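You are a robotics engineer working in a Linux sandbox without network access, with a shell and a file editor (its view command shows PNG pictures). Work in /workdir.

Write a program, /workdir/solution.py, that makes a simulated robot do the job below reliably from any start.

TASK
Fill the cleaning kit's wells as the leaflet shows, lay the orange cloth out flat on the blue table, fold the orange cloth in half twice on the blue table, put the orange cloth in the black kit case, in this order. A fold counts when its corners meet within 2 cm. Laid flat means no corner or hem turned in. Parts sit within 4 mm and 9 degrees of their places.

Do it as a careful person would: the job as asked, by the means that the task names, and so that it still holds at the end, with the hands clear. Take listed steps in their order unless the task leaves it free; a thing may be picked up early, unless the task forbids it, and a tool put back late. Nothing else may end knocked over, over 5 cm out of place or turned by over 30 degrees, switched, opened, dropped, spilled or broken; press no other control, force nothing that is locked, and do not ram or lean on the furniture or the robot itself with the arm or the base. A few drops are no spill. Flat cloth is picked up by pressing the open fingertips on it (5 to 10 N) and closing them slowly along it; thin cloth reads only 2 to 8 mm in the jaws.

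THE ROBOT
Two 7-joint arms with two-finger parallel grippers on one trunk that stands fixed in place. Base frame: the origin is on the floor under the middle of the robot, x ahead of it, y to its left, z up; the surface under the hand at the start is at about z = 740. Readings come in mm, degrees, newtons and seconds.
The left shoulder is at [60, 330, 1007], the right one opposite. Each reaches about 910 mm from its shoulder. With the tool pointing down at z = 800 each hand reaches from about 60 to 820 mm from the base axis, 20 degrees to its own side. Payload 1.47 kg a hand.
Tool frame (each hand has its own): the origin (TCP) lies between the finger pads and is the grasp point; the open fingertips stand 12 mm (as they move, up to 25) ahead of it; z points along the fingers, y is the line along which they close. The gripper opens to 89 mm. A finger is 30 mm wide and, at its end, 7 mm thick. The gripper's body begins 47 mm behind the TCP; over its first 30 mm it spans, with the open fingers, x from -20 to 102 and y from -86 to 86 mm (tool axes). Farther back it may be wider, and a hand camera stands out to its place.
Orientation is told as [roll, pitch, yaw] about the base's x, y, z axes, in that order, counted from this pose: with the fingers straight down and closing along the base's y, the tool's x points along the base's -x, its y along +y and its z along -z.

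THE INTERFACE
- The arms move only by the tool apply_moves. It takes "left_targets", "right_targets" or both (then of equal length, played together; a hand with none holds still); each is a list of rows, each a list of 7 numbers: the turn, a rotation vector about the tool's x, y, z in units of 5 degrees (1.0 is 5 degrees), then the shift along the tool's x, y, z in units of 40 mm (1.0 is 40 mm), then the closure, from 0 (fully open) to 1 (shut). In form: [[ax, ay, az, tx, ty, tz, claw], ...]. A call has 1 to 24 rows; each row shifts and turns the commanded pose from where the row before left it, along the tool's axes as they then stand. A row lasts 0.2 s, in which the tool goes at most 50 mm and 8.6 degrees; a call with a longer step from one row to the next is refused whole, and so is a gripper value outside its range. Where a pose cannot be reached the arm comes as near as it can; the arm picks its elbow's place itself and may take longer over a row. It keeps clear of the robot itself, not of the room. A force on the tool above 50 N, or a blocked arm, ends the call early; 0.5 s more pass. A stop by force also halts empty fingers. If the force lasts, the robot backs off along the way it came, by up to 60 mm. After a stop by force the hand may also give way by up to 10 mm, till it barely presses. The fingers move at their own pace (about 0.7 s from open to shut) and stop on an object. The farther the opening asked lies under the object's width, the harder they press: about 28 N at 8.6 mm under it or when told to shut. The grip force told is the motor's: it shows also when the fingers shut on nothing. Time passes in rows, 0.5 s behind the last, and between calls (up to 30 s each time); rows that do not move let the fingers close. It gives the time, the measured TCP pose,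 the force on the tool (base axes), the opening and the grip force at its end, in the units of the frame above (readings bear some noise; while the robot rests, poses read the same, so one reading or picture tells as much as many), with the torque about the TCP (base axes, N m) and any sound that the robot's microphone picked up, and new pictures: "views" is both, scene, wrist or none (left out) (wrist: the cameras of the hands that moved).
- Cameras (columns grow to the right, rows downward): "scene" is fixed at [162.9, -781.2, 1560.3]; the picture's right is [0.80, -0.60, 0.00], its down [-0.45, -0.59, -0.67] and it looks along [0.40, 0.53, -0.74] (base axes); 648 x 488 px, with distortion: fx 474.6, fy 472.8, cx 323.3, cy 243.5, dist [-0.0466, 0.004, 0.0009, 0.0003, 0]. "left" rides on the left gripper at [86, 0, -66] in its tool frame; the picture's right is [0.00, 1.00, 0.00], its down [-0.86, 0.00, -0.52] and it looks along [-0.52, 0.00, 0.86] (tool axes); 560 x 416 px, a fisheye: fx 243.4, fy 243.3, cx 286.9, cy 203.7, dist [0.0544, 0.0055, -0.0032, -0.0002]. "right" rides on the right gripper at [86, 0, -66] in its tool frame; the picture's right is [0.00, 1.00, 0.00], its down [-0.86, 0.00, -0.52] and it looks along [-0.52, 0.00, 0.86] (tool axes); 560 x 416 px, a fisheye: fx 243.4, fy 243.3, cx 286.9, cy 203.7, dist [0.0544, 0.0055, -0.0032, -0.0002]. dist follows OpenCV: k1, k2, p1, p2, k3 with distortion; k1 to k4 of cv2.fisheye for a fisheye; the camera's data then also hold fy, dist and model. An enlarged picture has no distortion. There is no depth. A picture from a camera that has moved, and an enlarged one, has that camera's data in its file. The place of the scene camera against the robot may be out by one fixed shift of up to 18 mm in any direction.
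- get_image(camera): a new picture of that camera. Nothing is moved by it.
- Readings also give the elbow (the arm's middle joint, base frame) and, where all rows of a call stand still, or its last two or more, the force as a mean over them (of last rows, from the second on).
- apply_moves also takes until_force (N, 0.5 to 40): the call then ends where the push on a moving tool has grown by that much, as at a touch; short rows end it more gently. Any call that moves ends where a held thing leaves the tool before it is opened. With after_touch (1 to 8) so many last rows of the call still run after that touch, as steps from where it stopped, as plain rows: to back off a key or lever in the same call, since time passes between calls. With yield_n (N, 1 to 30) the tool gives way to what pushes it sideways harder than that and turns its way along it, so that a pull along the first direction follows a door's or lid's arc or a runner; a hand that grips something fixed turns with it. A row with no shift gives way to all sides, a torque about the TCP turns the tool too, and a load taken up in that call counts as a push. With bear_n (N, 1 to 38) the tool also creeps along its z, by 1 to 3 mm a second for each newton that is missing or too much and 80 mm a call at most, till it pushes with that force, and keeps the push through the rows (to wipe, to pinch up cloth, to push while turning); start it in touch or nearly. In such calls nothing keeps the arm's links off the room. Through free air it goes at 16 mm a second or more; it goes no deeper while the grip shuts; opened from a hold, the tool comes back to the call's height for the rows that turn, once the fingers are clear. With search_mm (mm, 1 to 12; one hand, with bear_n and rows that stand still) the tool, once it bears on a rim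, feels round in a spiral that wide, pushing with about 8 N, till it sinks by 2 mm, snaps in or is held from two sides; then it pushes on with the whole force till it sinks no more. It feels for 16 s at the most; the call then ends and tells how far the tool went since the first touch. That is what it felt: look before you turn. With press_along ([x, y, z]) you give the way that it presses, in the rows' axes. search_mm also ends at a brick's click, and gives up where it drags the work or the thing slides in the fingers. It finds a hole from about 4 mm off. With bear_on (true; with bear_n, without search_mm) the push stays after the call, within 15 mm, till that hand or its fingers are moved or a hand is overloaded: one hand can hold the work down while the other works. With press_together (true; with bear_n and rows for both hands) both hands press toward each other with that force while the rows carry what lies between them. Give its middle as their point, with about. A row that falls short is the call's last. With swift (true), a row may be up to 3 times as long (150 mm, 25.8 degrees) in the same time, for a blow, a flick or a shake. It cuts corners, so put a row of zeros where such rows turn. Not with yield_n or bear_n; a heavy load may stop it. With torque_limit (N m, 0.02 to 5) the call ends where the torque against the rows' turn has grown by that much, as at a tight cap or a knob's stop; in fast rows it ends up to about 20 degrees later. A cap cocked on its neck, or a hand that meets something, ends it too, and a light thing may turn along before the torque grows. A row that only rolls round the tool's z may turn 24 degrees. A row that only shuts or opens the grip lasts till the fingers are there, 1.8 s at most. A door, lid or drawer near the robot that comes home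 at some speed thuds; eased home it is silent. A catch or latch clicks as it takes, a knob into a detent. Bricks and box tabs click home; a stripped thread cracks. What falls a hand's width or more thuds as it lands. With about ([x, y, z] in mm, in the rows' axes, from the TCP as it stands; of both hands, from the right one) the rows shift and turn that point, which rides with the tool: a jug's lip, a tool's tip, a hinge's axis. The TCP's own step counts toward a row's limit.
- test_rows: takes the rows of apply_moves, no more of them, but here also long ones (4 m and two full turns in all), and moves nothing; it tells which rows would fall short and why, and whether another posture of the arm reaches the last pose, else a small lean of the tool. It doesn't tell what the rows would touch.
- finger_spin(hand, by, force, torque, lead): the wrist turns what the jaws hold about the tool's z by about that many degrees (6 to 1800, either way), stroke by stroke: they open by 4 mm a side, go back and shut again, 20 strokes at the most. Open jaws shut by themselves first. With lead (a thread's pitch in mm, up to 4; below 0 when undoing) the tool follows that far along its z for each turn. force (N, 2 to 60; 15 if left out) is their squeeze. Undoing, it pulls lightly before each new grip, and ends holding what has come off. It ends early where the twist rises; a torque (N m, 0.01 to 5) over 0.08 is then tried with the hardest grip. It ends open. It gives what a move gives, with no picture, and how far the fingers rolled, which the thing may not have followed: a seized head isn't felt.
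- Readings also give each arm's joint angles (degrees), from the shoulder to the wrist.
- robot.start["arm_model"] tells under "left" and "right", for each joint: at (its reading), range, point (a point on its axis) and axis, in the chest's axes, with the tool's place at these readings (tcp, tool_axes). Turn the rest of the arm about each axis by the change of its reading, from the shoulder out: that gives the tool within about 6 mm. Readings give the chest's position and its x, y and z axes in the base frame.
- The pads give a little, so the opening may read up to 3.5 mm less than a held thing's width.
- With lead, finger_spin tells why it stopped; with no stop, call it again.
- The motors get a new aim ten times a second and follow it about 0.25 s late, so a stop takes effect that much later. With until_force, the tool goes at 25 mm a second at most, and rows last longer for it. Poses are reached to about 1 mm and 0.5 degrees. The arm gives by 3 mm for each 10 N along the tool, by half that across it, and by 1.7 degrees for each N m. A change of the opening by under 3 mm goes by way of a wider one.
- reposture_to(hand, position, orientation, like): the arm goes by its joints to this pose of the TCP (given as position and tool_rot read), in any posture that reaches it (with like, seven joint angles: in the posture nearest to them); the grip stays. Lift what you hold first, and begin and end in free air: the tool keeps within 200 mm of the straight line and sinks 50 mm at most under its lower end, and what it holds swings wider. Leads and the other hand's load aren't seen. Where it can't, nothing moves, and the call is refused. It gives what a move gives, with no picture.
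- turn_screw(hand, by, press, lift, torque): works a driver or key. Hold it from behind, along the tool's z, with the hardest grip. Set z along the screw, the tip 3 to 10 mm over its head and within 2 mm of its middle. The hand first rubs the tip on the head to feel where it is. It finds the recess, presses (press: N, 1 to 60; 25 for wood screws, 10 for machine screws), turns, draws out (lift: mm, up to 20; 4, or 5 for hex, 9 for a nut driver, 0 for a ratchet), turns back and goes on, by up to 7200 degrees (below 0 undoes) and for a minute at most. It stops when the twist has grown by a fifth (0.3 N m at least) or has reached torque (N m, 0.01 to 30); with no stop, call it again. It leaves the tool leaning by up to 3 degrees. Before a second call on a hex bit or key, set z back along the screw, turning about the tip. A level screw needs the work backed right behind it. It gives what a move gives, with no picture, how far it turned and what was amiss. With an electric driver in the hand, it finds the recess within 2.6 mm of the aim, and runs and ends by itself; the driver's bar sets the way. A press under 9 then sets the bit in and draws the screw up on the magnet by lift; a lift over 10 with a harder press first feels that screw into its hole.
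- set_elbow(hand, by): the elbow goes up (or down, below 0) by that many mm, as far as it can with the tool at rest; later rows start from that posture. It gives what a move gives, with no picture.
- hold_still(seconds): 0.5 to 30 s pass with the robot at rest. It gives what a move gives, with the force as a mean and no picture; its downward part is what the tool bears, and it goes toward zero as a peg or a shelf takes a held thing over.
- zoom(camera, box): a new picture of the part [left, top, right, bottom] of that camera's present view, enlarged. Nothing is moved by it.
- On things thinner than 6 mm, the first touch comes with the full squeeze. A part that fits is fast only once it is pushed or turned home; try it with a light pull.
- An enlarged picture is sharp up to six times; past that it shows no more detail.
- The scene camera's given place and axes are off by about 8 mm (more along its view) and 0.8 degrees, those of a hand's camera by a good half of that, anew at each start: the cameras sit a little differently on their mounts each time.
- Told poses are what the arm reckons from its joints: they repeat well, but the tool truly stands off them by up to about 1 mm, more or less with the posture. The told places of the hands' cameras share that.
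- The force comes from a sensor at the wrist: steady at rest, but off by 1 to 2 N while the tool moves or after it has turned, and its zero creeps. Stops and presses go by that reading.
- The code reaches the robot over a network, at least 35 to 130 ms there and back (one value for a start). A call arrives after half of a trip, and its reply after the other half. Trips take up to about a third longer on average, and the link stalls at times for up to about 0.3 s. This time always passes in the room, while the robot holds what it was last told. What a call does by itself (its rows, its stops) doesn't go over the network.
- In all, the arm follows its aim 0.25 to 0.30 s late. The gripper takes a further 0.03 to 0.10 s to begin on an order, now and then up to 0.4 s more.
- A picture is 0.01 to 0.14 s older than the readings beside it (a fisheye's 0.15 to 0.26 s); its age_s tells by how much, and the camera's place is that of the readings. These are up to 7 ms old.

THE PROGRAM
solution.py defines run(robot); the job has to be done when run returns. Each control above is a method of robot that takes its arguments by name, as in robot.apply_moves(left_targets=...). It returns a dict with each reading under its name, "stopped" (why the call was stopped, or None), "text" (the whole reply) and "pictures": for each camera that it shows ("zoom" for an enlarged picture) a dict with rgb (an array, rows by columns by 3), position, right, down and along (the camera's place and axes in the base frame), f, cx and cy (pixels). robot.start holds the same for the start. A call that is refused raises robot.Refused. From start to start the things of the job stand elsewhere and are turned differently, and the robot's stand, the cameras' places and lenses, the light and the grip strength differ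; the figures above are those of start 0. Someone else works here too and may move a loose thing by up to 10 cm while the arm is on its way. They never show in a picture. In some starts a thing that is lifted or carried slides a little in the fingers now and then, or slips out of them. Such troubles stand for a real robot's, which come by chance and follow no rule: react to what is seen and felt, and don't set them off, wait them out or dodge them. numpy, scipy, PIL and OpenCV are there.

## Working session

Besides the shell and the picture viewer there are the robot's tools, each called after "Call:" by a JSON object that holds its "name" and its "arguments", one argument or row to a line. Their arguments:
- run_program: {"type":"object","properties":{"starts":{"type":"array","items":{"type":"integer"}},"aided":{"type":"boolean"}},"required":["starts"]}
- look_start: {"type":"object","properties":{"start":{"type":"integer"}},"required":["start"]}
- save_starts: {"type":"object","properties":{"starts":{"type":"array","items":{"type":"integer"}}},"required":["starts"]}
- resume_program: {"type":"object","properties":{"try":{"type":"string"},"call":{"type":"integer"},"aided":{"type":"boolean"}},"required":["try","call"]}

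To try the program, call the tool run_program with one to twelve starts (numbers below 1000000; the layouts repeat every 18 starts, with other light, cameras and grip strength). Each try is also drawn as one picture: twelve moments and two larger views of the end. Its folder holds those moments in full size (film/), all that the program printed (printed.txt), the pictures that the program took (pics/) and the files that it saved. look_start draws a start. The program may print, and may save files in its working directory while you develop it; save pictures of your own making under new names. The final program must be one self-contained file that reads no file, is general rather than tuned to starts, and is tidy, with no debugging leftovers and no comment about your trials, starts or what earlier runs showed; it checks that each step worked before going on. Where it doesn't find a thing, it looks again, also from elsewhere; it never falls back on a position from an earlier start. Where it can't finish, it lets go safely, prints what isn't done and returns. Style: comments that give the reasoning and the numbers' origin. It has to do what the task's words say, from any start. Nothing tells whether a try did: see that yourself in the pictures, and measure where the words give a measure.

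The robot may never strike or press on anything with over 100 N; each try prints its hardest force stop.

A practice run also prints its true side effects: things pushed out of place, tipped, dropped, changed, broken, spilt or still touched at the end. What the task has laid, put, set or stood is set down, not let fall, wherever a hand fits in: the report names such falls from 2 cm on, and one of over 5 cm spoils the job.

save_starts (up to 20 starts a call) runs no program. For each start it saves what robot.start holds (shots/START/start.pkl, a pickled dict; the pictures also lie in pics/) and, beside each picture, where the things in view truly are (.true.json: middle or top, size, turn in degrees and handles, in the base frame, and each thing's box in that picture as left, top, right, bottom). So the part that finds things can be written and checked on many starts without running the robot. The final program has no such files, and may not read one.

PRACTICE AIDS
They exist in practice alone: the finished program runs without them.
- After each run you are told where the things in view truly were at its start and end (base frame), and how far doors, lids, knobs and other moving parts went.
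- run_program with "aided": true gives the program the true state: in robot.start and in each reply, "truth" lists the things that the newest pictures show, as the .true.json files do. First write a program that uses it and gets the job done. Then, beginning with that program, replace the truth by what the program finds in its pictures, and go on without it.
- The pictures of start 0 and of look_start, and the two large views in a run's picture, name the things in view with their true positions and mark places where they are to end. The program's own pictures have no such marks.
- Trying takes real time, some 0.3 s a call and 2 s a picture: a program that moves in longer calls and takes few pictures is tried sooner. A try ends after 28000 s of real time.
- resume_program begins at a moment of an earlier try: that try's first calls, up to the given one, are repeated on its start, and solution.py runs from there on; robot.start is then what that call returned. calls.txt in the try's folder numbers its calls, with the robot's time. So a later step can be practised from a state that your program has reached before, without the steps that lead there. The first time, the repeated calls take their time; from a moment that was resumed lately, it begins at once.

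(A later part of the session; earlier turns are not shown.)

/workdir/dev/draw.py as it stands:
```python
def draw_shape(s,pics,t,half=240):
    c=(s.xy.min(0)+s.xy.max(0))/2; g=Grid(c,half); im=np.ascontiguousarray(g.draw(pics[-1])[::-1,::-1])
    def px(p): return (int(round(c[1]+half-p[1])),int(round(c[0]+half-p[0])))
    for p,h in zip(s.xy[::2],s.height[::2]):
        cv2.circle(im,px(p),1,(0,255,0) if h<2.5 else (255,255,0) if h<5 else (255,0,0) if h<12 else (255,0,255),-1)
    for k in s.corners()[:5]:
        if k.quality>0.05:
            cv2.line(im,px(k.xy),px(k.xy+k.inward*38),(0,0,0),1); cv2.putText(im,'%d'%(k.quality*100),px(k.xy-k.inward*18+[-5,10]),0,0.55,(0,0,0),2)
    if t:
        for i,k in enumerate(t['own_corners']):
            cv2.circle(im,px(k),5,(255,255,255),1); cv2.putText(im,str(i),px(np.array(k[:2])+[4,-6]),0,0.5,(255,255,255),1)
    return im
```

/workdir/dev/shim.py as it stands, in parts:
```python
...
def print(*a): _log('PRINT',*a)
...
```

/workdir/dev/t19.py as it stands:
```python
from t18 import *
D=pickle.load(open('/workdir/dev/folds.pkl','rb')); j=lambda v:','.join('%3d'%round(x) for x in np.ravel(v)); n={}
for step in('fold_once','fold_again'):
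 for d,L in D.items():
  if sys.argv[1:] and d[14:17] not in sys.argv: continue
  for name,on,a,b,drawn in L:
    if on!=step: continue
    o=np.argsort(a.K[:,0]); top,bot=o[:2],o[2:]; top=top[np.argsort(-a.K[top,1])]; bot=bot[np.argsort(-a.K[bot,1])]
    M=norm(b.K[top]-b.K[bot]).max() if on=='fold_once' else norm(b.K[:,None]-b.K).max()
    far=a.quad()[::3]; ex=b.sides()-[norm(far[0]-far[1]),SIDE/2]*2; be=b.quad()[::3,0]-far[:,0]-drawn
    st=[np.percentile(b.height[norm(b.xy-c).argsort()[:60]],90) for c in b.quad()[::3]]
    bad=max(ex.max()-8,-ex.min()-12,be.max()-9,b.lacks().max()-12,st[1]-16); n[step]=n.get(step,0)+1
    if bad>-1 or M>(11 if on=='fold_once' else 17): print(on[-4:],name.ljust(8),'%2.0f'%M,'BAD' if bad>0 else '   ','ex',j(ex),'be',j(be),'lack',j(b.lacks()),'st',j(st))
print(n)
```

```bash
cd /workdir; cat src/p5_run.py; cat src/p1_base.py
```

```text
# --------------------------------------------------------------------------------- the job

def do_job(arms, to_do):
    """Works through the list and strikes off what is done."""
    eyes = Eyes(arms)
    pics = eyes.calibrate()
    table = Table(pics['left'] + pics['right'])
    kit = Kit(arms, eyes, table)
    kit.fill()
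    del to_do[0]
    sightings = [found[0] for found in (cloth_in(pic, table.grid) for pic in pics['left']) if found]
    cloth = Cloth(arms, eyes, table, kit.case, np.mean(sightings, 0) if sightings else None)
    cloth_steps = to_do[:]
    for attempt in range(5):  # a fold that fails its check is shaken out and made anew
        to_do[:] = cloth_steps
        shape = cloth.lay_flat(folded=attempt > 0)
        del to_do[0]
        try:
            shape = cloth.fold(cloth.fold(shape, NEAR, slides_on=(1, 0)), RIGHT, slides_on=(3, 3))
            del to_do[0]
            kit.fill()  # finds the case again and checks the wells
            cloth.case = kit.case
            cloth.stow(shape)
            del to_do[0]
            return
        except Setback as setback:
            print(f'{to_do[0]}: {setback}')
            cloth.drop()


def run(robot):
    to_do = ["filling the kit's wells", 'laying the cloth flat', 'folding the cloth', 'putting the cloth in the case']
    arms = Arms(robot)
    try:
        do_job(arms, to_do)
    except (Setback, robot.Refused) as reason:
        print(f'giving up: {reason}')
    for hand in HANDS:
        with suppress(Setback, robot.Refused):
            arms.set_down(hand)
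            arms.park(hand)
    print('not done: ' + '; '.join(to_do) if to_do else 'all done')
"""Fill the cleaning kit, lay the orange cloth flat, fold it twice and put it in the case.

All seeing is done with the two wrist cameras, which are first calibrated on the grain of
the table. Lengths are in mm and angles in degrees, in the base frame.
"""
from collections import namedtuple
from contextlib import suppress
from itertools import combinations, permutations

import cv2
import numpy as np
from scipy.ndimage import gaussian_filter1d, map_coordinates
from scipy.optimize import least_squares
from scipy.spatial.transform import Rotation as Rot
from scipy.stats import siegelslopes

HANDS = ('left', 'right')
OTHER = {'left': 'right', 'right': 'left'}
SIDEWAYS = {'left': 1.0, 'right': -1.0}
ABREAST = {'left': 270.0, 'right': 90.0}  # yaws that close along x, with the cameras facing apart
TABLE_Z = 740.0
MAX_GAP = 89.0
UP = np.array([0.0, 0.0, 1.0])
DOWN = np.diag([-1.0, 1.0, -1.0])  # the tool's axes at roll = pitch = yaw = 0
SHOULDER = {'left': np.array([60.0, 330.0, 1007.0]), 'right': np.array([60.0, -330.0, 1007.0])}


class Setback(Exception):
    """A step did not go as planned; the caller looks again or gives up."""


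# ---------------------------------------------------------------------------- geometry

def norm(v):
    return np.linalg.norm(v, axis=-1)


def unit(v):
    v = np.asarray(v, float)
    return v / np.maximum(norm(v), 1e-9)[..., None]


def heading(v):
    return float(np.degrees(np.arctan2(v[1], v[0])))


def direction(angle):
    return np.stack([np.cos(np.radians(angle)), np.sin(np.radians(angle))], -1)


def left_of(v):
    return np.stack([-v[..., 1], v[..., 0]], -1)


def cross(a, b):
    return np.sum(left_of(a) * b, -1)


def turned(v, angle):
    return np.asarray(v, float) @ direction(np.array([angle, angle + 90.0]))


def wrap(angle, period=360.0):
    return (angle + period / 2) % period - period / 2


def at(xy, z):
    """The point or points xy at the height z."""
    xy = np.asarray(xy, float)[..., :2]
    return np.concatenate([xy, np.full(xy.shape[:-1] + (1,), z)], -1)


def square(centre, half, z=TABLE_Z):
    return at([np.add(centre[:2], (i, j)) for i in (-half, 0, half) for j in (-half, 0, half)], z)


def pose(point, yaw, lean=(0.0, 0.0)):
    """A tool pose [x, y, z, yaw, lean x, lean y].

    The yaw is not wrapped, so that it also tells how the last joint is wound. The fingers
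    close along the heading yaw + 90 and point off the vertical toward the lean.
    """
    return np.array([*point[:3], yaw, *lean], float)


def lean_matrix(lean):
    return Rot.from_rotvec([lean[1], -lean[0], 0.0], degrees=True).as_matrix()


def tool_axes(q):
    return lean_matrix(q[4:]) @ Rot.from_euler('z', q[3], degrees=True).as_matrix() @ DOWN


def tip_length(gap):
    """How far the fingertips stand ahead of the TCP, as measured by touching the table."""
    return float(np.interp(gap, [0, 15, 30, 50, 70, 89], [24.6, 25.2, 25.2, 22.9, 18.8, 12.3]))


def mid_yaw(hand, point):
    """The yaw at which the last joint is in the middle of its range of 175 either way."""
    return 180.0 + heading(point[:2] - SHOULDER[hand][:2])


def closing_along(hand, xy, way):
    """Of the two yaws that close the jaws along that way, the one that winds the wrist less."""
    middle = mid_yaw(hand, xy)
    return middle + wrap(heading(way) + 90 - middle, 180)


def stretch(hand, q):
    """Shoulder to wrist. By the arm model the wrist lies 247 behind the TCP and 76 aside."""
    z = tool_axes(q)[:, 2]
    v = q[:3] - 247.0 * z - SHOULDER[hand]
    return float(np.hypot(v @ z, norm(v - (v @ z) * z) - 76.0))


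def within_reach(hand, q):
    """The pose, leant away from the shoulder till the arm is 25 short of its full 649."""
    q = np.array(q, float)
    for _ in range(45):
        if stretch(hand, q) > 624.0:
            q[4:] += unit(q[:2] - SHOULDER[hand][:2])
    return q


def by_tips(hand, xy, height, yaw, lean=(0.0, 0.0), gap=0.0):
    """The pose within reach that puts the point between the fingertips at that height over xy."""
    tips = at(xy, TABLE_Z + height)
    q = pose(tips, yaw, lean)
    for _ in range(2):
        q = within_reach(hand, q)
        q[:3] = tips - tool_axes(q)[:, 2] * tip_length(gap)
    return q


# -------------------------------------------------------------------------------- arms

class Arms:
    """Moves the hands through poses in the base frame and keeps the newest readings."""

    def __init__(self, robot):
        self.robot = robot
        self.state = dict(robot.hold_still(seconds=0.5))
        self.opening = {hand: self.gap(hand) for hand in HANDS}

    def gap(self, hand):
        return self.state[hand + '_finger_gap']

    def force(self, hand):
        return np.array(self.state[hand + '_ft_force'], float)

    def tcp(self, hand):
        return np.array(self.state[hand + '_position'], float)

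    def tips(self, hand):
        return self.tcp(hand) + self.axes(hand)[:, 2] * tip_length(self.gap(hand))

    def axes(self, hand):
        return Rot.from_euler('xyz', self.state[hand + '_tool_rot'], degrees=True).as_matrix() @ DOWN

    def pose(self, hand):
        point, axes = self.tcp(hand), self.axes(hand)
        lean = unit(axes[:2, 2]) * np.degrees(np.arccos(np.clip(-axes[2, 2], -1, 1)))
        yaw = heading((lean_matrix(lean).T @ axes @ DOWN)[:, 0])
        last_joint = self.state[hand + '_joint angles'][6]
        wound = mid_yaw(hand, point) + (last_joint if hand == 'left' else -last_joint)
        return pose(point, wound + wrap(yaw - wound), lean)

    def rows(self, paths, step, turn, gaps):
        """Rows of at most `step` mm and `turn` degrees that keep the hands in time."""
        dense = {hand: [self.pose(hand)] for hand in paths}
        for goals in zip(*(np.atleast_2d(path) for path in paths.values())):
            ways = [within_reach(hand, goal) - dense[hand][-1] for hand, goal in zip(paths, goals)]
            count = max(max(norm(w[:3]) / step, (abs(w[3]) + norm(w[4:])) / turn) for w in ways)
            shares = np.linspace(0, 1, max(int(np.ceil(count)), 1) + 1)[1:]
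            for hand, way in zip(paths, ways):
                dense[hand] += list(dense[hand][-1] + np.outer(shares, way))
        rows = {hand: [] for hand in paths}
        for hand, poses in dense.items():
            openings = np.linspace(self.opening[hand], gaps.get(hand, self.opening[hand]), len(poses))
            for a, b, gap in zip(poses, poses[1:], openings[1:]):
                back = tool_axes(a).T
                spin = Rot.from_matrix(back @ tool_axes(b)).as_rotvec(degrees=True)
                rows[hand].append([*spin / 5, *back @ (b[:3] - a[:3]) / 40, self.claw(gap)])
        return rows

    @staticmethod
    def claw(gap):
        return np.clip(1 - gap / MAX_GAP, 0, 1)

    def play(self, rows, **options):
        """Send the rows, 24 to a call. Gives the reason if they were cut short."""
        for first in range(0, len(next(iter(rows.values()))), 24):
            chunk = {hand: np.array(r[first:first + 24], float) for hand, r in rows.items()}
            targets = {hand + '_targets': r.tolist() for hand, r in chunk.items()}
            self.state.update(self.robot.apply_moves(**targets, **options))
            self.opening.update({hand: (1 - r[-1, 6]) * MAX_GAP for hand, r in chunk.items()})
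            if self.state['stopped']:
                break
        return self.state['stopped']

    def feel(self, paths, step=45.0, turn=8.0, gaps=None, **options):
        """A move that may well be stopped, as by a touch."""
        return self.play(self.rows(paths, step, turn, gaps or {}), **options)

    def move(self, paths, **options):
        """A move that has to arrive."""
        goals = {hand: np.atleast_2d(path)[-1] for hand, path in paths.items()}
        empty = all(self.opening[hand] > 1 for hand in paths)
        stopped = self.feel(paths, **options)
        if empty and 'left the tool' in (stopped or ''):  # cloth that was only touched counts as held
            stopped = self.feel(goals, **options)
        if stopped:
            raise Setback(stopped)
        for hand, goal in goals.items():
            if norm(self.tcp(hand) - goal[:3]) > 12:
                raise Setback(f'the {hand} hand fell short of its goal')

    def shifted(self, hand, xy=(0.0, 0.0), z=0.0):
        return self.pose(hand) + [xy[0], xy[1], z, 0, 0, 0]

    def grip(self, gaps, rows=1, **options):
        """Set the openings with the hands at rest."""
        ramps = {hand: np.linspace(self.opening[hand], gap, rows + 1)[1:] for hand, gap in gaps.items()}
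        still = {hand: [[0] * 6 + [self.claw(g)] for g in ramp] for hand, ramp in ramps.items()}
        return self.play(still, **options)

    def bear(self, hands, force):
        """Creep out of free air till the fingers press with that force.

        Gives what to ask for to keep it up: the sensor's zero creeps by up to 3 N.
        """
        def pushes():
            return np.array([-self.axes(hand)[:, 2] @ self.force(hand) for hand in hands])

        free = pushes()
        asked = float(max(force + free.max(), 1))
        for _ in range(4):
            self.grip({hand: self.opening[hand] for hand in hands}, rows=8, bear_n=asked)
            if min(pushes() - free) > 0.7 * force:
                break
        return asked

    def travel(self, goals, height=TABLE_Z + 135, **options):
        """Up, across and down. At 135 the fingertips pass 20 over the tallest part."""
        paths = {}
        for hand, goal in goals.items():
            paths[hand] = np.array([self.pose(hand), goal, goal])
            paths[hand][:2, 2] = np.maximum(paths[hand][:2, 2], height)
        self.move(paths, **options)

    def set_down(self, hand):
        """Lower whatever the hand still holds till it bears, and let go."""
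        if self.opening[hand] < 1 < self.gap(hand):
            self.feel({hand: self.shifted(hand, z=TABLE_Z + 40 - self.tcp(hand)[2])}, step=5, until_force=5)
            self.grip({hand: self.gap(hand) + 30})

    def park(self, hand):
        """Take the hand out of the other one's way and view."""
        goal = pose([400, SIDEWAYS[hand] * 480 + 100, 1020], ABREAST[hand])
        if norm(self.tcp(hand) - goal[:3]) > 20:
            try:
                self.travel({hand: goal})
            except Setback:
                self.reposture(hand, goal)
            self.straighten(hand)

    def straighten(self, hand):
        """Over many moves the upper arm rolls, till the elbow hangs down to the table; undo that."""
        if abs(self.state[hand + '_joint angles'][2]) > 30:
            with suppress(self.robot.Refused):
                self.reposture(hand, self.pose(hand))

    def reposture(self, hand, q, like=None):
        """Go to a pose by the joints; by default in the plain elbow-up posture, which reaches the whole table."""
        sign, middle = -SIDEWAYS[hand], mid_yaw(hand, q)
        like = like or [sign * (middle - 180), -10, 0, 120, 0, 70, sign * float(middle - q[3])]
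        angles = Rot.from_matrix(tool_axes(q) @ DOWN).as_euler('xyz', degrees=True)
        self.state.update(self.robot.reposture_to(
            hand=hand, position=q[:3].tolist(), orientation=angles.tolist(), like=like))
```

```bash
cd /workdir; cat dev/W2; dev/W2 stow '057/*'; cd dev; python3 t18.py 057; python3 t19.py 057
```

```text
#!/usr/bin/env python3
# largest corner distance through a step: W2 step globs
import sys,glob,re,numpy as np
for d in sorted(sum([glob.glob('/workdir/runs/'+g.replace('/','_start')) for g in sys.argv[2:]],[])):
    on=0;out=[]
    for l in open(d+'/log.txt'):
        w=l.split()
        if l.startswith('STEP') and w[1]!='slide':
            if on and out: break
            on=w[1]==sys.argv[1]
        m=re.search(r'\|orange \((\[.*?\])',l)
        if on and m:
            K=np.reshape(eval(m.group(1)),(4,3)); D=np.linalg.norm(K[:,None]-K,axis=2).max()
            n=w[2].split('>')[-1][:2]; g=re.findall(r' g([\d.]+)',l)
            if n in('ta','ca','wi','sl','st','la'): out.append(n+('g'+g[-1] if g and float(g[-1])<20 and n=='ta' else '')+':%.0f'%D)
            last=K
    if out: print(d[14:].replace('_start','/'),' '.join(out),'end',(last[np.argsort(last[:,2])]-last[last[:,2].argmin()])[1:].tolist())
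057/207 sl:8 sl:7 ta:6 tag5.6:7 tag4.3:7 ca:6 ca:5 ca:5 ca:6 ca:5 wi:8 wi:12 end [[3, 2, 1], [3, -3, 3], [-1, -8, 7]]
057/217 sl:16 sl:15 sl:15 sl:15 ta:16 tag5.6:17 tag4.3:16 ca:18 ca:17 ca:17 ca:18 ca:18 wi:16 wi:15 end [[-5, -4, 0], [8, 3, 1], [-4, -4, 2]]
057/219 sl:17 sl:14 ta:11 tag6.1:11 tag4.8:11 ca:10 ca:10 ca:11 ca:10 ca:10 wi:10 wi:11 end [[1, 1, 1], [8, 3, 2], [6, -3, 9]]
057/220 sl:16 sl:14 ta:12 tag5.1:12 tag4.8:12 ca:12 ca:11 ca:10 ca:10 ca:10 wi:13 wi:16 end [[4, 4, 1], [0, -6, 3], [1, -10, 9]]
057/221 sl:14 sl:16 ta:14 tag6.0:13 tag4.8:13 ca:15 ca:15 ca:16 ca:16 ca:17 wi:16 wi:15 end [[1, -1, 2], [9, 3, 3], [-1, -8, 3]]
057/222 sl:12 sl:12 ta:19 tag5.5:9 tag4.4:9 ca:9 ca:7 ca:7 ca:6 ca:5 wi:14 wi:17 end [[2, 0, 2], [-2, -8, 3], [0, -12, 12]]
057/223 sl:12 sl:12 sl:11 sl:12 ta:8 tag6.1:9 tag4.4:10 ca:11 ca:9 ca:9 ca:9 ca:10 wi:13 wi:12 end [[-4, -8, 0], [-8, -9, 0], [-4, -2, 0]]
057/224 sl:18 sl:16 sl:17 sl:15 ta:19 tag5.5:13 tag4.3:13 ca:13 ca:13 ca:13 ca:12 ca:14 wi:17 wi:21 end [[6, 0, 2], [-6, -8, 3], [-7, -13, 13]]
057/226 sl:11 sl:10 ta:5 tag4.4:4 ca:4 ca:7 ca:6 ca:7 wi:7 wi:9 end [[2, 4, 1], [3, 1, 3], [-1, -4, 4]]
057/230 sl:14 sl:14 ta:13 tag5.6:13 tag4.8:13 ca:12 ca:14 ca:14 ca:13 ca:13 wi:13 wi:12 end [[1, 1, 1], [11, 2, 2], [1, -5, 4]]
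057/232 sl:15 sl:13 ta:9 tag5.2:9 ca:11 ca:9 ca:8 ca:9 ca:10 wi:15 wi:14 end [[1, -1, 2], [-3, 1, 3], [-9, -9, 5]]
057/233 sl:12 sl:11 sl:11 sl:12 ta:12 tag5.3:13 tag4.3:12 ca:12 ca:13 ca:13 ca:13 ca:12 wi:12 wi:10 end [[2, 4, 0], [10, 0, 2], [7, -1, 5]]
190
once 057/217  20 BAD ex   1,  0,  1,  2 be   0,  1 lack   2,  2,  3,  3 st   8, 16
once 057/220  16     ex   3,  2,  2,  2 be   0,  0 lack   5,  2,  2,  3 st  15,  6
once 057/221  19     ex   0, -2,  2,  1 be   2, -1 lack   3,  4,  4,  1 st  18,  5
once 057/223  15     ex   2, -4, -3,  1 be  -2,  2 lack   2,  3,  3,  8 st   4, 12
once 057/230  14     ex   5,  0,  0,  2 be   3,  2 lack   3,  4,  5,  2 st   8,  3
gain 057/220   8 BAD ex   9,  2,  3, -2 be   2,  0 lack   3,  4,  1,  1 st   8,  5
gain 057/223  31 BAD ex   6,  0,  3,-19 be  13, -4 lack  13,  3,  2,  4 st  33, 31
gain 057/223  18 BAD ex   9,  3,  3, -6 be  18, 14 lack  14,  3,  1,  4 st  15, 19
gain 057/233  12 BAD ex  10, -3,  1,  1 be  -3,  4 lack   1,  4,  2,  7 st  10,  4
gain 057/233  12     ex   7,-10,  3, -1 be   1, -2 lack   1,  6,  4,  0 st  14, 10
{'fold_once': 17, 'fold_again': 16}
```

```bash
cd /workdir; ls runs/057_start222 runs/057_start222/my | head -60; ls runs/057_start224/my; cat dev/tip.py; cat dev/watch.py | head -80
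```

```text
runs/057_start222:
calls.txt
film
film.png
log.txt
my
pics
printed.txt
solution.py

runs/057_start222/my:
018_cal.pkl
105_ctx.pkl
112_shape.jpg
112_shape.pkl
128_shape.jpg
128_shape.pkl
141_shape.jpg
141_shape.pkl
166_shape.jpg
166_shape.pkl
191_shape.jpg
191_shape.pkl
203_shape.jpg
203_shape.pkl
206_scene.jpg
206_scene.pkl
210_scene.jpg
210_scene.pkl
223_shape.jpg
223_shape.pkl
241_shape.jpg
241_shape.pkl
244_scene.jpg
244_scene.pkl
250_scene.jpg
250_scene.pkl
263_shape.jpg
263_shape.pkl
284_shape.jpg
284_shape.pkl
288_scene.jpg
288_scene.pkl
293_scene.jpg
293_scene.pkl
306_shape.jpg
306_shape.pkl
018_cal.pkl
092_ctx.pkl
099_shape.jpg
099_shape.pkl
115_shape.jpg
115_shape.pkl
128_shape.jpg
128_shape.pkl
154_shape.jpg
154_shape.pkl
180_shape.jpg
180_shape.pkl
192_shape.jpg
192_shape.pkl
204_shape.jpg
204_shape.pkl
207_scene.jpg
207_scene.pkl
213_scene.jpg
213_scene.pkl
227_shape.jpg
227_shape.pkl
238_shape.jpg
238_shape.pkl
241_scene.jpg
241_scene.pkl
247_scene.jpg
247_scene.pkl
259_shape.jpg
259_shape.pkl
279_shape.jpg
279_shape.pkl
291_shape.jpg
291_shape.pkl
296_scene.jpg
296_scene.pkl
301_scene.jpg
301_scene.pkl
314_shape.jpg
314_shape.pkl
# tip.py run:call:cornerindex ... -> close-ups of quad corners from the three views
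import sys,pickle; sys.path.insert(0,'dev')
from sol import *
rows=[]
for a in sys.argv[1:]:
    run,call,i=a.split(':'); pics,c,half,t=pickle.load(open(f'runs/{run.replace("/","_start")}/my/{int(call):03d}_shape.pkl','rb'))
    s=Shape(pics,Grid(c,half)); q=s.quad()[int(i)]; g=Grid(q+unit(s.middle-q)*25,45,0.45); row=[]
    for p in pics:
        im=np.ascontiguousarray(g.draw(p)[::-1,::-1]); f=im.astype(float); im=np.clip(f+2.0*(cv2.GaussianBlur(f,(0,0),1.5)-cv2.GaussianBlur(f,(0,0),12)),0,255).astype(np.uint8)
        px=lambda xy:tuple(int(v) for v in (len(g.xy)-1-(np.array(xy[:2])-g.origin)/g.cell)[::-1])
        cv2.circle(im,px(q),3,(0,255,0),1)
        if t:
            for k in t['own_corners']: cv2.circle(im,px(on_plane(p,project(p,k),740)),3,(255,255,255),1)
        row.append(im)
    cv2.putText(row[0],a,(2,12),0,.45,(0,0,0),1); rows.append(np.hstack(row))
if len(rows)%2: rows.append(rows[-1]*0)
cv2.imwrite('pics/a.png',np.vstack([np.hstack(rows[i:i+2]) for i in range(0,len(rows),2)])[...,::-1])
def _w(r,s):
    _log('SURVEY case',_f(s.case.xy,1),round(s.case.yaw,1),{p.name[:4]:_f(m) for p,m in s.marks.items()},[int(s.seated(p)) for p in PARTS])
_watch(Kit,'survey',_w)
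def _w(r,s,part,xy):
    if not r: return
    t=_TRUTH.get(part.name); _log('TOP',part.name,_f(r[0],1),round(r[1],1),t and (_f(r[0]-t['centre'][:2],1),round(wrap(r[1]-t['yaw'],180),1)))
_watch(Kit,'top',_w); _watch(Kit,'flank',_w)
def _w(r,s): _log('CAL',{h:(_f(s.mount[h],2),_f(s.gain[h],2)) for h in HANDS}); _keep('cal',(s.mount,s.gain))
_watch(Eyes,'calibrate',_w)
_sys.path.insert(0,'/workdir/dev')
exec(open('/workdir/dev/draw.py').read(),globals())
def _w(r,s,pics,grid):
    t=_TRUTH.get('orange cloth'); _keep('shape',(pics,grid.xy[len(grid.xy)//2,len(grid.xy)//2].copy(),len(grid.xy)//2,t))
    _snap('shape',draw_shape(s,pics,t))
    K=np.array(t['own_corners'])[:,:2] if t else np.zeros((4,2)); q=s.quad()
    _log('SHAPE area %.3f'%(s.area/SIDE**2),t and t['lies_open'],'corners',[(_f(c.xy),round(c.quality,2).item(),int(norm(K-c.xy).argmin()),int(norm(K-c.xy).min())) for c in s.corners()[:5]],'sides',_f(norm(q-np.roll(q,1,0))),'lack',_f([-s.depth(c) for c in q]),'K',t and _f(t['own_corners']))
_watch(Shape,'__init__',_w)
def _w(r,s,*a): _log('PLACE',s.place,s.edge); _keep('ctx',(s.eyes.mount,s.eyes.gain,s.table.free,tuple(s.case)))
_watch(Cloth,'__init__',_w)

_watch(globals(),'near_edge',lambda r,p,g,e:_log('EDGE %.1f'%r))
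def _pre(name):
    fn=getattr(Cloth,name)
    def wrapped(*a,**k): _log('STEP',name if name!='fold' else 'fold_once' if a[1].area>6e4 else 'fold_again',_CALL[0]); return fn(*a,**k)
    setattr(Cloth,name,wrapped)
for _n in ('lay_by_one','lay_by_hem','smooth','lay_by_edge','fold','slide','stow','fetch','draw_back'):
    if hasattr(Cloth,_n): _pre(_n)
_watch(Cloth,'take',lambda r,*a:r or _log('NOTE retake'))
def _w(r,s,cam,p):
    if cam=='scene': _snap('scene',r['rgb']); _keep('scene',(r,p.mean(0)))
_watch(Eyes,'zoom',_w)
_watch(Cloth,'take_at_edge',lambda r,*a:_log('DRAWN',_f(r[1],1)))
```

```bash
cd /workdir; python3 dev/tip.py 057/222:166:0 057/222:166:1 057/222:191:0 057/222:191:3 057/222:263:1 057/222:306:1 057/224:154:1 057/224:180:0 057/224:192:0 057/224:314:1; dev/T 057/222 105 306 200 | grep -E "STEP|SHAPE" | cut -c1-260
```

```text
SHAPE area 0.236 0.26 [124,170,203,143] lack [27,13,29,19] K [560,306,745,633,255,741,591,197,751,675,352,741]
SHAPE area 0.369 0.39 [101,349,230,201] lack [8,84,-1,10] K [565,174,743,476,216,747,609,173,741,703,222,766]
SHAPE area 0.373 0.39 [355,233,191,111] lack [90,0,11,6] K [560,271,743,617,343,747,547,223,741,571,124,763]
SHAPE area 0.808 0.81 [290,233,299,286] lack [4,5,3,72] K [619,292,741,433,330,749,408,34,741,591,119,741]
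SHAPE area 1.000 0.99 [298,297,296,300] lack [2,4,5,3] K [372,343,741,668,352,741,672,59,741,376,53,743]
SHAPE area 1.002 0.98 [300,298,291,301] lack [3,3,2,3] K [314,341,734,609,351,741,612,56,742,317,55,740]
SHAPE area 0.504 0.5 [298,148,301,149] lack [1,3,3,0] K [610,350,743,610,351,741,614,56,741,613,53,742]
SHAPE area 0.503 0.52 [147,300,148,301] lack [1,2,1,3] K [609,209,743,610,209,741,318,205,737,315,207,736]
SHAPE area 0.251 0.26 [150,148,151,146] lack [2,3,2,1] K [603,210,743,605,210,741,603,210,747,607,213,746]
SHAPE area 0.251 0.26 [148,151,149,147] lack [2,2,0,2] K [308,61,731,312,61,725,306,62,735,309,57,735]
SHAPE area 0.242 0.25 [134,152,155,148] lack [0,5,5,12] K [410,-136,748,412,-140,757,412,-128,745,414,-128,747]
```

View /workdir/pics/a.png

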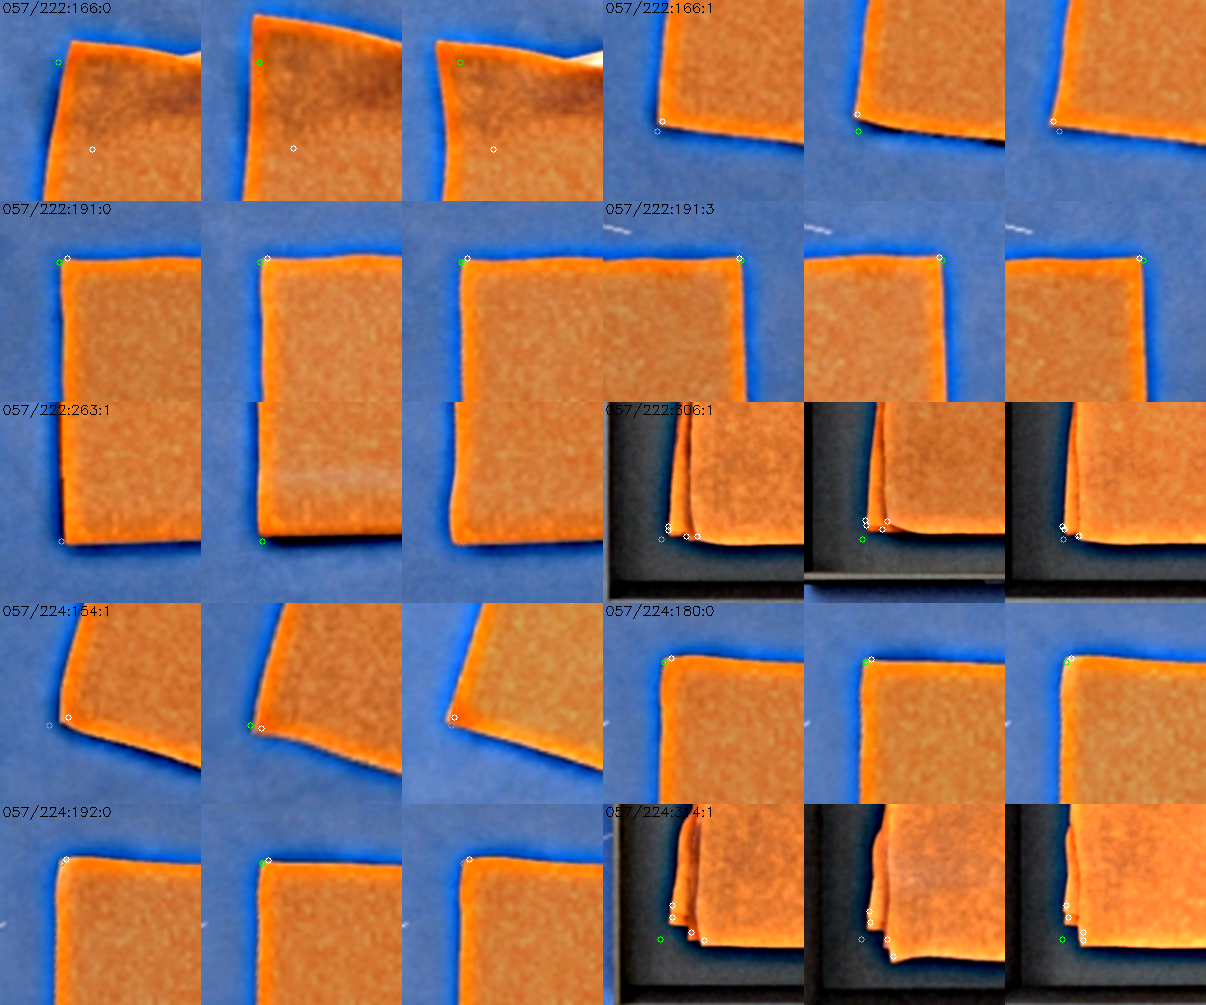

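```bash
cd /workdir; cat > dev/W3 <<'E'
#!/usr/bin/env python3
# corner places at the end of the stow (last carry, open, withdrawn), sorted by final height
import sys,glob,re,numpy as np
S=[]
for d in sorted(sum([glob.glob('/workdir/runs/'+g.replace('/','_start')) for g in sys.argv[1:]],[])):
    on=0;out=[]
    for l in open(d+'/log.txt'):
        w=l.split()
        if l.startswith('STEP') and w[1]!='slide':
            if on and out: break
            on=w[1]=='stow'
        m=re.search(r'\|orange \((\[.*?\])',l)
        if on and m: out.append((w[2].split('>')[-1][:2],np.reshape(eval(m.group(1)),(4,3))))
    n=[o[0] for o in out]
    if 'wi' not in n: continue
    i=n.index('wi'); A,B,C=(out[j][1] for j in (i-1,i,i+1)); o=np.argsort(C[:,2]); A,B,C=A[o],B[o],C[o]
    f=lambda K:' '.join('%3d,%3d,%3d'%tuple(k) for k in K)
    print(d[14:].replace('_start','/'),'held',f(A-[*A.mean(0)[:2],744]),'| open',f(B-A),'| out',f(C-B)); S.append([A-A.mean(0),B-A,C-B,C-C.mean(0)])
print(np.round(np.mean(S,0),1).reshape(4,12)); print(np.round(np.std(S,0),1).reshape(4,12))
E
chmod +x dev/W3; dev/W3 '057/*' '054/*' '048/*' | cut -c1-200
```

```text
048/180 held  -2,  0, 37   2,  1, 40  -1,  0, 40   1, -1, 40 | open   3, -2,  2   2, -2,  2   2, -3,  4   0, -3,  4 | out  -7, 17,-38  -8, 16,-40  -9, 16,-41  -9, 14,-39
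048/181 held   0, -1, 34  -2, -2, 34   1,  2, 39   0,  1, 40 | open  -1, -1,  2  -1, -2,  3   0, -4,  3   1, -5,  2 | out  -4, 15,-35  -2, 15,-34  -2, 16,-38  -2, 14,-36
048/183 held  -4, -2, 33  -2, -1, 35   0,  1, 39   5,  2, 39 | open  -1,  0, -1  -3, -4, -1  -3, -5,  0  -3, -3,  0 | out   2, 12,-29   2, 13,-29   3, 12,-29   2, 14,-29
048/184 held  -7,  0, 40   1, -2, 36  11,  0, 40  -5,  1, 44 | open   1, -3,  2   1, -2,  1  -1,  2, -1  -1, -4,  0 | out  -9, 13,-41  -8, 18,-36  -9, 15,-36  -9, 12,-41
048/187 held   0,  0, 33   7,  0, 35  -1,  1, 38  -4,  0, 37 | open   4, -1,  1   2,  1, -3   5, -2,  2   5, -4,  4 | out  -4, 15,-33  -3, 13,-29  -6, 14,-34  -7, 12,-35
048/192 held   0, -1, 38   8,  2, 42  -3,  1, 41  -5, -2, 41 | open   3, -1,  2   0,  1, -1   3, -4,  5   4, -7,  8 | out -11, 18,-39 -11, 14,-39 -11, 18,-43 -12, 18,-39
048/196 held   4,  0, 37   0, -3, 32  -3,  1, 40  -1,  0, 39 | open   4,  1,  2   3, -1,  3   8, -3,  7   6, -6,  8 | out  -8, 15,-38  -8, 14,-34 -13, 16,-40 -13, 15,-36
048/197 held   0, -3, 31   3,  1, 37   0,  1, 39  -2,  0, 39 | open   2, -1,  2   1, -1,  0   3, -1,  1   1, -3,  1 | out  -2, 14,-32  -3, 13,-35  -5, 14,-37  -5, 12,-35
054/198 held  -1, -2, 32  -5,  0, 37   5,  2, 38   1,  0, 34 | open   1, -2,  3   2, -2,  4   1,  0,  1   2, -1,  2 | out -10, 14,-34  -9, 11,-38 -10, 12,-36  -9, 14,-33
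054/200 held   7,  6, 39  -4, -4, 29  -6, -5, 31   4,  3, 40 | open   1, -1,  2   1, -3,  3   3, -3,  4   0, -3,  2 | out  -9, 12,-39  -6, 14,-30  -7, 13,-32  -9, 12,-37
054/202 held  -6, -2, 32  -6,  1, 38   0,  0, 36  13,  1, 32 | open   0, -2,  0  -2, -3, -1  -1,  1, -1   0,  2, -1 | out   1, 14,-31   3, 12,-35   3, 11,-33   2,  9,-26
054/203 held  -3,  1, 34   1,  0, 33  -1,  4, 39   4, -5, 31 | open   3, -3,  4   3, -4,  4   4, -7,  6   6,-12,  4 | out  -8, 16,-33 -10, 15,-31 -11, 16,-37 -10, 14,-19
054/204 held  -1, -4, 30 -10,  0, 37  -8,  3, 41  19,  2, 34 | open   3,  0,  1   5, -2,  4   4, -4,  3  -1,  8, -9 | out  -8, 12,-30 -11, 12,-40 -12, 12,-42  -5,  7,-22
054/206 held   6, -1, 32  -4, -4, 29   0,  2, 38  -1,  2, 40 | open   5,  2,  2   7, -3,  6   7, -3,  4   6, -7,  5 | out -10, 11,-31 -11, 14,-32 -13, 14,-38 -14, 14,-36
054/208 held   0,  2, 32  16,  0, 27 -11, -8, 22  -4,  7, 39 | open   1,  0,  3  -3,  5, -3   1, -2,  5  -1, -4,  3 | out  -3, 12,-34  -2,  8,-23  -4, 13,-25  -5, 12,-38
054/209 held   0,  0, 36   0,  2, 41   3, -2, 35  -3,  0, 40 | open  -2,  1,  1  -2,  1, -1  -2,  0,  0  -2, -1, -1 | out -14,  2,-36   0,  4,-38 -12,  0,-31   1,  3,-34
054/210 held  -1, -1, 36   5,  1, 39  -3,  0, 39  -1,  0, 40 | open   4, -5,  5   2, -2,  3   4, -7,  6   4, -9,  8 | out -10, 19,-40 -10, 16,-40 -11, 16,-41 -11, 17,-38
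054/211 held  -3, -1, 34   0, -2, 34   3,  2, 40   0,  0, 40 | open   0, -2,  2   1, -4,  3   1, -3,  2   2, -6,  5 | out  -1, 16,-33  -3, 16,-33  -5, 17,-37  -5, 16,-35
054/213 held   0,  0, 37   5,  1, 39   0,  0, 39  -5, -2, 39 | open   1, -3,  1  -1, -4,  0   1, -3,  3   4,-11,  6 | out  -2, 17,-37  -3, 17,-36  -3, 17,-38  -5, 20,-32
057/207 held  -2,  0, 37   2,  1, 39   0,  0, 39   0, -1, 39 | open   5, -1,  3   4,  0,  2   6, -2,  3   4, -4,  4 | out  -5, 18,-39  -6, 18,-39  -6, 16,-38  -7, 15,-35
057/217 held  -1, -1, 33  -6,  0, 36  11,  2, 38  -4,  0, 38 | open   0, -2,  2   1, -3,  3  -3,  1, -1   0, -2,  3 | out  -2, 16,-34  -3, 12,-38  -4, 12,-35  -3, 10,-38
057/219 held  -3, -1, 32  -1, -1, 34   4,  2, 38   1,  0, 37 | open   1, -3,  4   0, -3,  3   2, -4,  2   3, -7,  4 | out  -3, 16,-34  -3, 17,-34  -4, 17,-36  -4, 16,-30
057/220 held  -1,  1, 35   2,  4, 39  -2, -2, 34   0, -3, 34 | open   3, -2,  3   2, -2,  2   2, -2,  3   2, -7,  6 | out  -6, 16,-37  -5, 17,-39  -4, 14,-33  -6, 16,-30
057/221 held  -2, -1, 33  -4, -2, 34   9,  4, 40  -2, -1, 36 | open   1, -3,  3   4, -3,  3   0,  1,  0   2, -5,  6 | out  -7, 17,-35  -7, 17,-34  -9, 10,-36  -9, 11,-38
057/222 held  -1,  2, 38   2,  2, 40  -2, -1, 38   1, -3, 38 | open   1, -1,  2   1, -1,  1   2, -4,  2   2, -9,  6 | out  -4, 17,-39  -5, 17,-38  -6, 15,-36  -7, 18,-31
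057/223 held   5,  1, 38  -1, -1, 36  -4, -1, 37   0,  0, 35 | open   4,  2,  1   5, -1,  3   3, -2,  5   6, -1,  3 | out -10, 13,-35  -9, 11,-35  -8, 11,-38 -11, 15,-34
057/224 held   1,  2, 41   7,  3, 42  -5, -3, 38  -3, -2, 41 | open   3,  0,  2   1,  0,  1   2, -2,  7   3,-10,  6 | out  -3, 19,-42  -1, 18,-40  -2, 18,-41  -6, 20,-33
057/226 held  -2, -2, 33   1,  2, 38   2,  1, 38  -1, -1, 38 | open  -1, -1,  1  -1, -1,  1  -2, -2,  1  -3, -3,  1 | out   0, 15,-33  -1, 15,-37   0, 14,-35   0, 12,-34
057/230 held  -4, -1, 33  -1,  0, 36   7,  1, 38  -2,  0, 38 | open  -1,  0,  0  -2, -2,  1  -2, -1,  1  -2, -4, -1 | out   1, 14,-32   0, 15,-35   1, 14,-36   1, 12,-32
057/232 held   3,  0, 32   2, -1, 31   0,  2, 37  -5, -2, 34 | open   3,  1,  1   4,  1,  2   3, -2,  3   4, -7,  6 | out  -8, 12,-32  -7, 13,-30  -8, 14,-36  -9, 14,-34
057/233 held  -5,  0, 39  -3,  0, 38   6,  0, 40   2,  0, 41 | open   4, -2,  5   4, -1,  4   4,  0,  2   4, -2,  3 | out  -9, 15,-42  -9, 17,-40 -11, 13,-38 -10, 14,-37
[[ -1.   -0.3  -1.8   0.5  -0.1  -0.6   0.5   0.5   1.1  -0.   -0.1   1.3]
 [  1.8  -1.1   2.    1.3  -1.5   1.7   1.8  -2.3   2.6   1.9  -4.5   3.2]
 [ -5.6  14.6 -35.4  -5.1  14.3 -35.2  -6.4  13.9 -36.3  -6.3  13.6 -33.7]
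 [ -0.6   1.4  -2.3   0.8   0.9  -1.3   0.1   0.4   0.2  -0.3  -2.7   3.5]]
[[3.4 2.  2.1 5.3 2.1 2.5 5.3 2.7 2.7 5.3 2.3 2.4]
 [1.9 1.6 1.3 2.5 1.9 2.1 2.7 2.1 2.3 2.7 3.9 3.4]
 [4.  3.1 3.5 3.9 3.  4.1 4.5 3.3 3.7 4.3 3.5 4.8]
 [3.6 2.5 1.2 5.  2.9 0.9 4.7 3.3 1.  5.7 3.9 2.3]]
```

```bash
cd /workdir; cat src/p2_eyes.py
```

```text
# ----------------------------------------------------------------------------- cameras

TABLE_RGB = np.array([80.0, 115.0, 175.0])  # pictures are balanced so that the table has this colour
COLOURS = {  # ranges of hue, saturation and value in balanced pictures
    'table': ((205, 232), (0.32, 0.75), (0.42, 1.0)),
    'blue': ((205, 250), (0.32, 1.0), (0.35, 1.0)),
    'cap blue': ((223, 250), (0.55, 1.0), (0.35, 1.0)),
    'green': ((95, 178), (0.35, 1.0), (0.12, 1.0)),
    'amber': ((39.5, 66), (0.50, 1.0), (0.20, 1.0)),
    'orange': ((-25, 60), (0.20, 1.0), (0.10, 1.0)),  # overexposed, it turns a pale yellow
    'white': ((-60, 300), (0.0, 0.25), (0.55, 1.0)),
    'dark': ((-60, 300), (0.0, 0.30), (0.0, 0.52)),
}


def coloured(rgb, name):
    hsv = cv2.cvtColor(cv2.GaussianBlur(rgb, (0, 0), 0.8).astype(np.float32) / 255, cv2.COLOR_RGB2HSV)
    hsv[..., 0] = (hsv[..., 0] + 60) % 360 - 60
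    low, high = np.array(COLOURS[name], np.float32).T
    return np.all((hsv >= low) & (hsv <= high), -1)


def disc(radius):
    return cv2.getStructuringElement(cv2.MORPH_ELLIPSE, (2 * radius + 1,) * 2)


def camera_axes(pic):
    return np.array([pic['right'], pic['down'], pic['along']], float)


def project(pic, points):
    x, y, z = np.moveaxis((np.asarray(points, float) - pic['position']) @ camera_axes(pic).T, -1, 0)
    if pic.get('model') == 'fisheye':
        radius = np.maximum(np.hypot(x, y), 1e-9)
        angle = np.arctan2(radius, z)
        scale = angle * np.polyval([*pic['dist'][::-1], 1.0], angle ** 2) / radius
    else:
        scale = 1 / np.maximum(z, 1.0)
    return np.stack([pic['cx'] + pic['f'] * x * scale, pic['cy'] + pic.get('fy', pic['f']) * y * scale], -1)


def rays(pic, pixels):
    return unit(at((np.asarray(pixels) - [pic['cx'], pic['cy']]) / pic['f'], 1.0) @ camera_axes(pic))


def on_plane(pic, pixels, z):
    way = rays(pic, pixels)
    return pic['position'] + way * (z - pic['position'][2]) / way[..., 2:]


def remounted(pic, mount):
    """The picture with its camera shifted (mount[:3]) and turned (mount[3:]) in its own axes."""
    axes = camera_axes(pic)
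    right, down, along = Rot.from_rotvec(mount[3:], degrees=True).as_matrix().T @ axes
    return dict(pic, position=pic['position'] + mount[:3] @ axes, right=right, down=down, along=along)


class Grid:
    """A square patch of a level plane; rows run along x and columns along y."""

    def __init__(self, centre, half, cell=1.0):
        self.cell = cell
        self.origin = np.asarray(centre[:2], float) - half
        self.xy = self.point(np.moveaxis(np.indices((int(2 * half / cell) + 1,) * 2), 0, -1))

    def point(self, index):
        return self.origin + np.asarray(index) * self.cell

    def draw(self, pic, z=TABLE_Z, image=None):
        """The picture, or an image made from it, as it falls on the plane at height z."""
        pixels = project(pic, at(self.xy, z)).clip(-9, 9999).astype(np.float32)
        image = pic['rgb'] if image is None else image.astype(np.float32)
        return cv2.remap(image, pixels, None, cv2.INTER_LINEAR)

    def seen(self, pic, z=TABLE_Z):
        return self.draw(pic, z, np.ones(pic['rgb'].shape[:2])) > 0.99

    def share(self, pic, colour, z=TABLE_Z):
        return self.draw(pic, z, coloured(pic['rgb'], colour))

    def read(self, image, points):
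        index = np.moveaxis((np.asarray(points) - self.origin) / self.cell, -1, 0)
        return map_coordinates(image, index, order=1, mode='nearest')


def table_matches(first, second, grid):
    """Pixel pairs at which two pictures show the same patch of the bare table."""
    size, reach = 24, 26  # half a patch, and twice the shift that an ill-mounted camera causes
    bare, grain = [], []
    for pic in (first, second):
        mask = cv2.erode((cv2.blur(grid.share(pic, 'table'), (7, 7)) > 0.5).astype(np.float32), disc(6))
        rgb = np.log(grid.draw(pic) + np.float32(8))
        tint = rgb[..., 0] - rgb[..., 2]  # shows the mottling, but not the arms' shadows
        mean = cv2.GaussianBlur(tint * mask, (0, 0), 8) / (cv2.GaussianBlur(mask, (0, 0), 8) + 1e-6)
        grain.append((cv2.GaussianBlur(tint, (0, 0), 1) - mean) * mask)
        bare.append(mask)
    edge, pairs = size + reach, []
    for i in range(edge, len(grid.xy) - edge, size):
        for j in range(edge, len(grid.xy) - edge, size):
            patch = np.s_[i - size:i + size + 1, j - size:j + size + 1]
            if min(mask[patch].mean() for mask in bare) < 0.97:
                continue
            around = grain[1][i - edge:i + edge + 1, j - edge:j + edge + 1]
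            score = cv2.matchTemplate(around, grain[0][patch], cv2.TM_CCOEFF_NORMED)
            _, best, _, (col, row) = cv2.minMaxLoc(score)
            if best > 0.5 and 0 < min(row, col) and max(row, col) < 2 * reach:
                before, _, after = np.array([score[row - 1:row + 2, col], score[row, col - 1:col + 2]]).T
                peak = (row, col) + 0.5 * (after - before) / (2 * best - before - after + 1e-9)
                places = at(grid.point([(i, j), peak - reach + (i, j)]), TABLE_Z)
                pairs.append([project(first, places[0]), project(second, places[1])])
    return np.array(pairs).reshape(-1, 2, 2)


def mismatch(first, second, pairs):
    """How far apart the pairs fall on the table, scaled so that lower cameras gain nothing."""
    gaps = on_plane(first, pairs[:, 0], TABLE_Z) - on_plane(second, pairs[:, 1], TABLE_Z)
    return gaps[:, :2].ravel() * 900 / (first['position'][2] + second['position'][2] - 2 * TABLE_Z)


def robust_fit(misfit, start):
    rough = least_squares(misfit, start, loss='soft_l1', f_scale=0.5).x
    return least_squares(misfit, rough, loss='cauchy', f_scale=0.7).x


class Eyes:
    """Takes enlarged wrist pictures, corrected for the camera's mount and colour cast."""

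    def __init__(self, arms):
        self.arms = arms
        self.mount = {hand: np.zeros(6) for hand in HANDS}
        self.gain = {hand: np.ones(3) for hand in HANDS}
        self.lens = {'scene': arms.robot.get_image(camera='scene')['pictures']['scene']}  # a hand's in its tool frame
        for hand in HANDS:
            pic, axes = arms.robot.get_image(camera=hand)['pictures'][hand], arms.axes(hand)
            right, down, along = camera_axes(pic) @ axes
            place = (pic['position'] - arms.tcp(hand)) @ axes
            self.lens[hand] = dict(pic, position=place, right=right, down=down, along=along)

    def zoom(self, camera, points):
        """A raw picture that just holds these points."""
        lens = self.lens[camera]
        if camera in HANDS:
            points = (points - self.arms.tcp(camera)) @ self.arms.axes(camera)
        pixels = project(lens, points)
        size = np.array(lens['rgb'].shape[1::-1])
        low = np.clip(pixels.min(0), 0, size - 20)
        box = [int(v) for v in (*low, *np.clip(pixels.max(0), low + 20, size))]
        return self.arms.robot.zoom(camera=camera, box=box)['pictures']['zoom']

    def shot(self, hand, points):
        return self.corrected(hand, self.zoom(hand, points))

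    def corrected(self, hand, pic):
        rgb = np.clip(pic['rgb'] * self.gain[hand], 0, 255).astype(np.uint8)
        return remounted(dict(pic, rgb=rgb), self.mount[hand])

    def over(self, hand, xy, height, yaw=180.0, tilt=13.0):
        """The pose that puts the camera at that height over xy.

        The fingers hide the lower part of the view; a tilt of 13 centres the rest on xy.
        """
        q = pose(at(xy, TABLE_Z + height), yaw, -tilt * direction(yaw))
        q[:3] -= tool_axes(q) @ self.lens[hand]['position']
        return q

    def stations(self, hand, xy, height, spread):
        """Three poses in a triangle over xy, so that height shows as parallax in any direction."""
        apex = -1.4 if xy[0] > 450 else 1.4  # on the side where the arm has room
        poses = [self.over(hand, xy + spread * np.array([ahead, aside]), height, tilt=13 - 10 * ahead)
                 for ahead, aside in ((0, -1), (apex, 0), (0, 1))]
        return poses if self.arms.tcp(hand)[1] < xy[1] else poses[::-1]

    def views(self, hand, xy, half, height=450.0):
        pics = []
        for q in self.stations(hand, np.asarray(xy[:2], float), height, 0.27 * height):
            with suppress(Setback):  # a picture from as far as the hand got will do
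                self.arms.travel({hand: q}, gaps={hand: MAX_GAP})
            if not pics:
                self.arms.straighten(hand)
            pics.append(self.shot(hand, square(xy, half)))
        return pics

    def calibrate(self):
        """Find the mount errors that make four views of the table agree. Gives the views."""
        centre = {'left': np.array([520.0, 260.0]), 'right': np.array([540.0, -200.0])}
        pics = {hand: [] for hand in HANDS}
        for aside, turn, height in ((0, -90, 450), (-120, 0, 450), (120, 0, 450), (0, 90, 340)):
            goals = {hand: self.over(hand, centre[hand] + (0, aside), height, 180 + sign * turn)
                     for hand, sign in zip(HANDS, (1, -1))}
            if not pics['left']:
                for hand in HANDS:
                    self.arms.reposture(hand, goals[hand])
            self.arms.move(goals, gaps=dict.fromkeys(HANDS, MAX_GAP))
            for hand in HANDS:
                pics[hand].append(self.zoom(hand, square(centre[hand], 0.7 * height)))
        for hand in HANDS:
            table = np.concatenate([pic['rgb'][coloured(pic['rgb'], 'table')] for pic in pics[hand]])
            if len(table) < 10000:
                raise Setback('the blue table is not in view')
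            self.gain[hand] = TABLE_RGB / np.median(table, 0)
            self.mount[hand] = self.best_mount(pics[hand], Grid(centre[hand], 280))
        return {hand: [self.corrected(hand, pic) for pic in pics[hand]] for hand in HANDS}

    @staticmethod
    def best_mount(pics, grid):
        matches = [(a, b, table_matches(a, b, grid)) for a, b in combinations(pics, 2)]

        def misfit(mount):
            gaps = [mismatch(remounted(a, mount), remounted(b, mount), pairs) for a, b, pairs in matches]
            # The mounts are said to be off by some 5 mm and half a degree.
            return np.concatenate(gaps + [mount / [10, 10, 10, 1, 1, 1]])

        return robust_fit(misfit, np.zeros(6))
```

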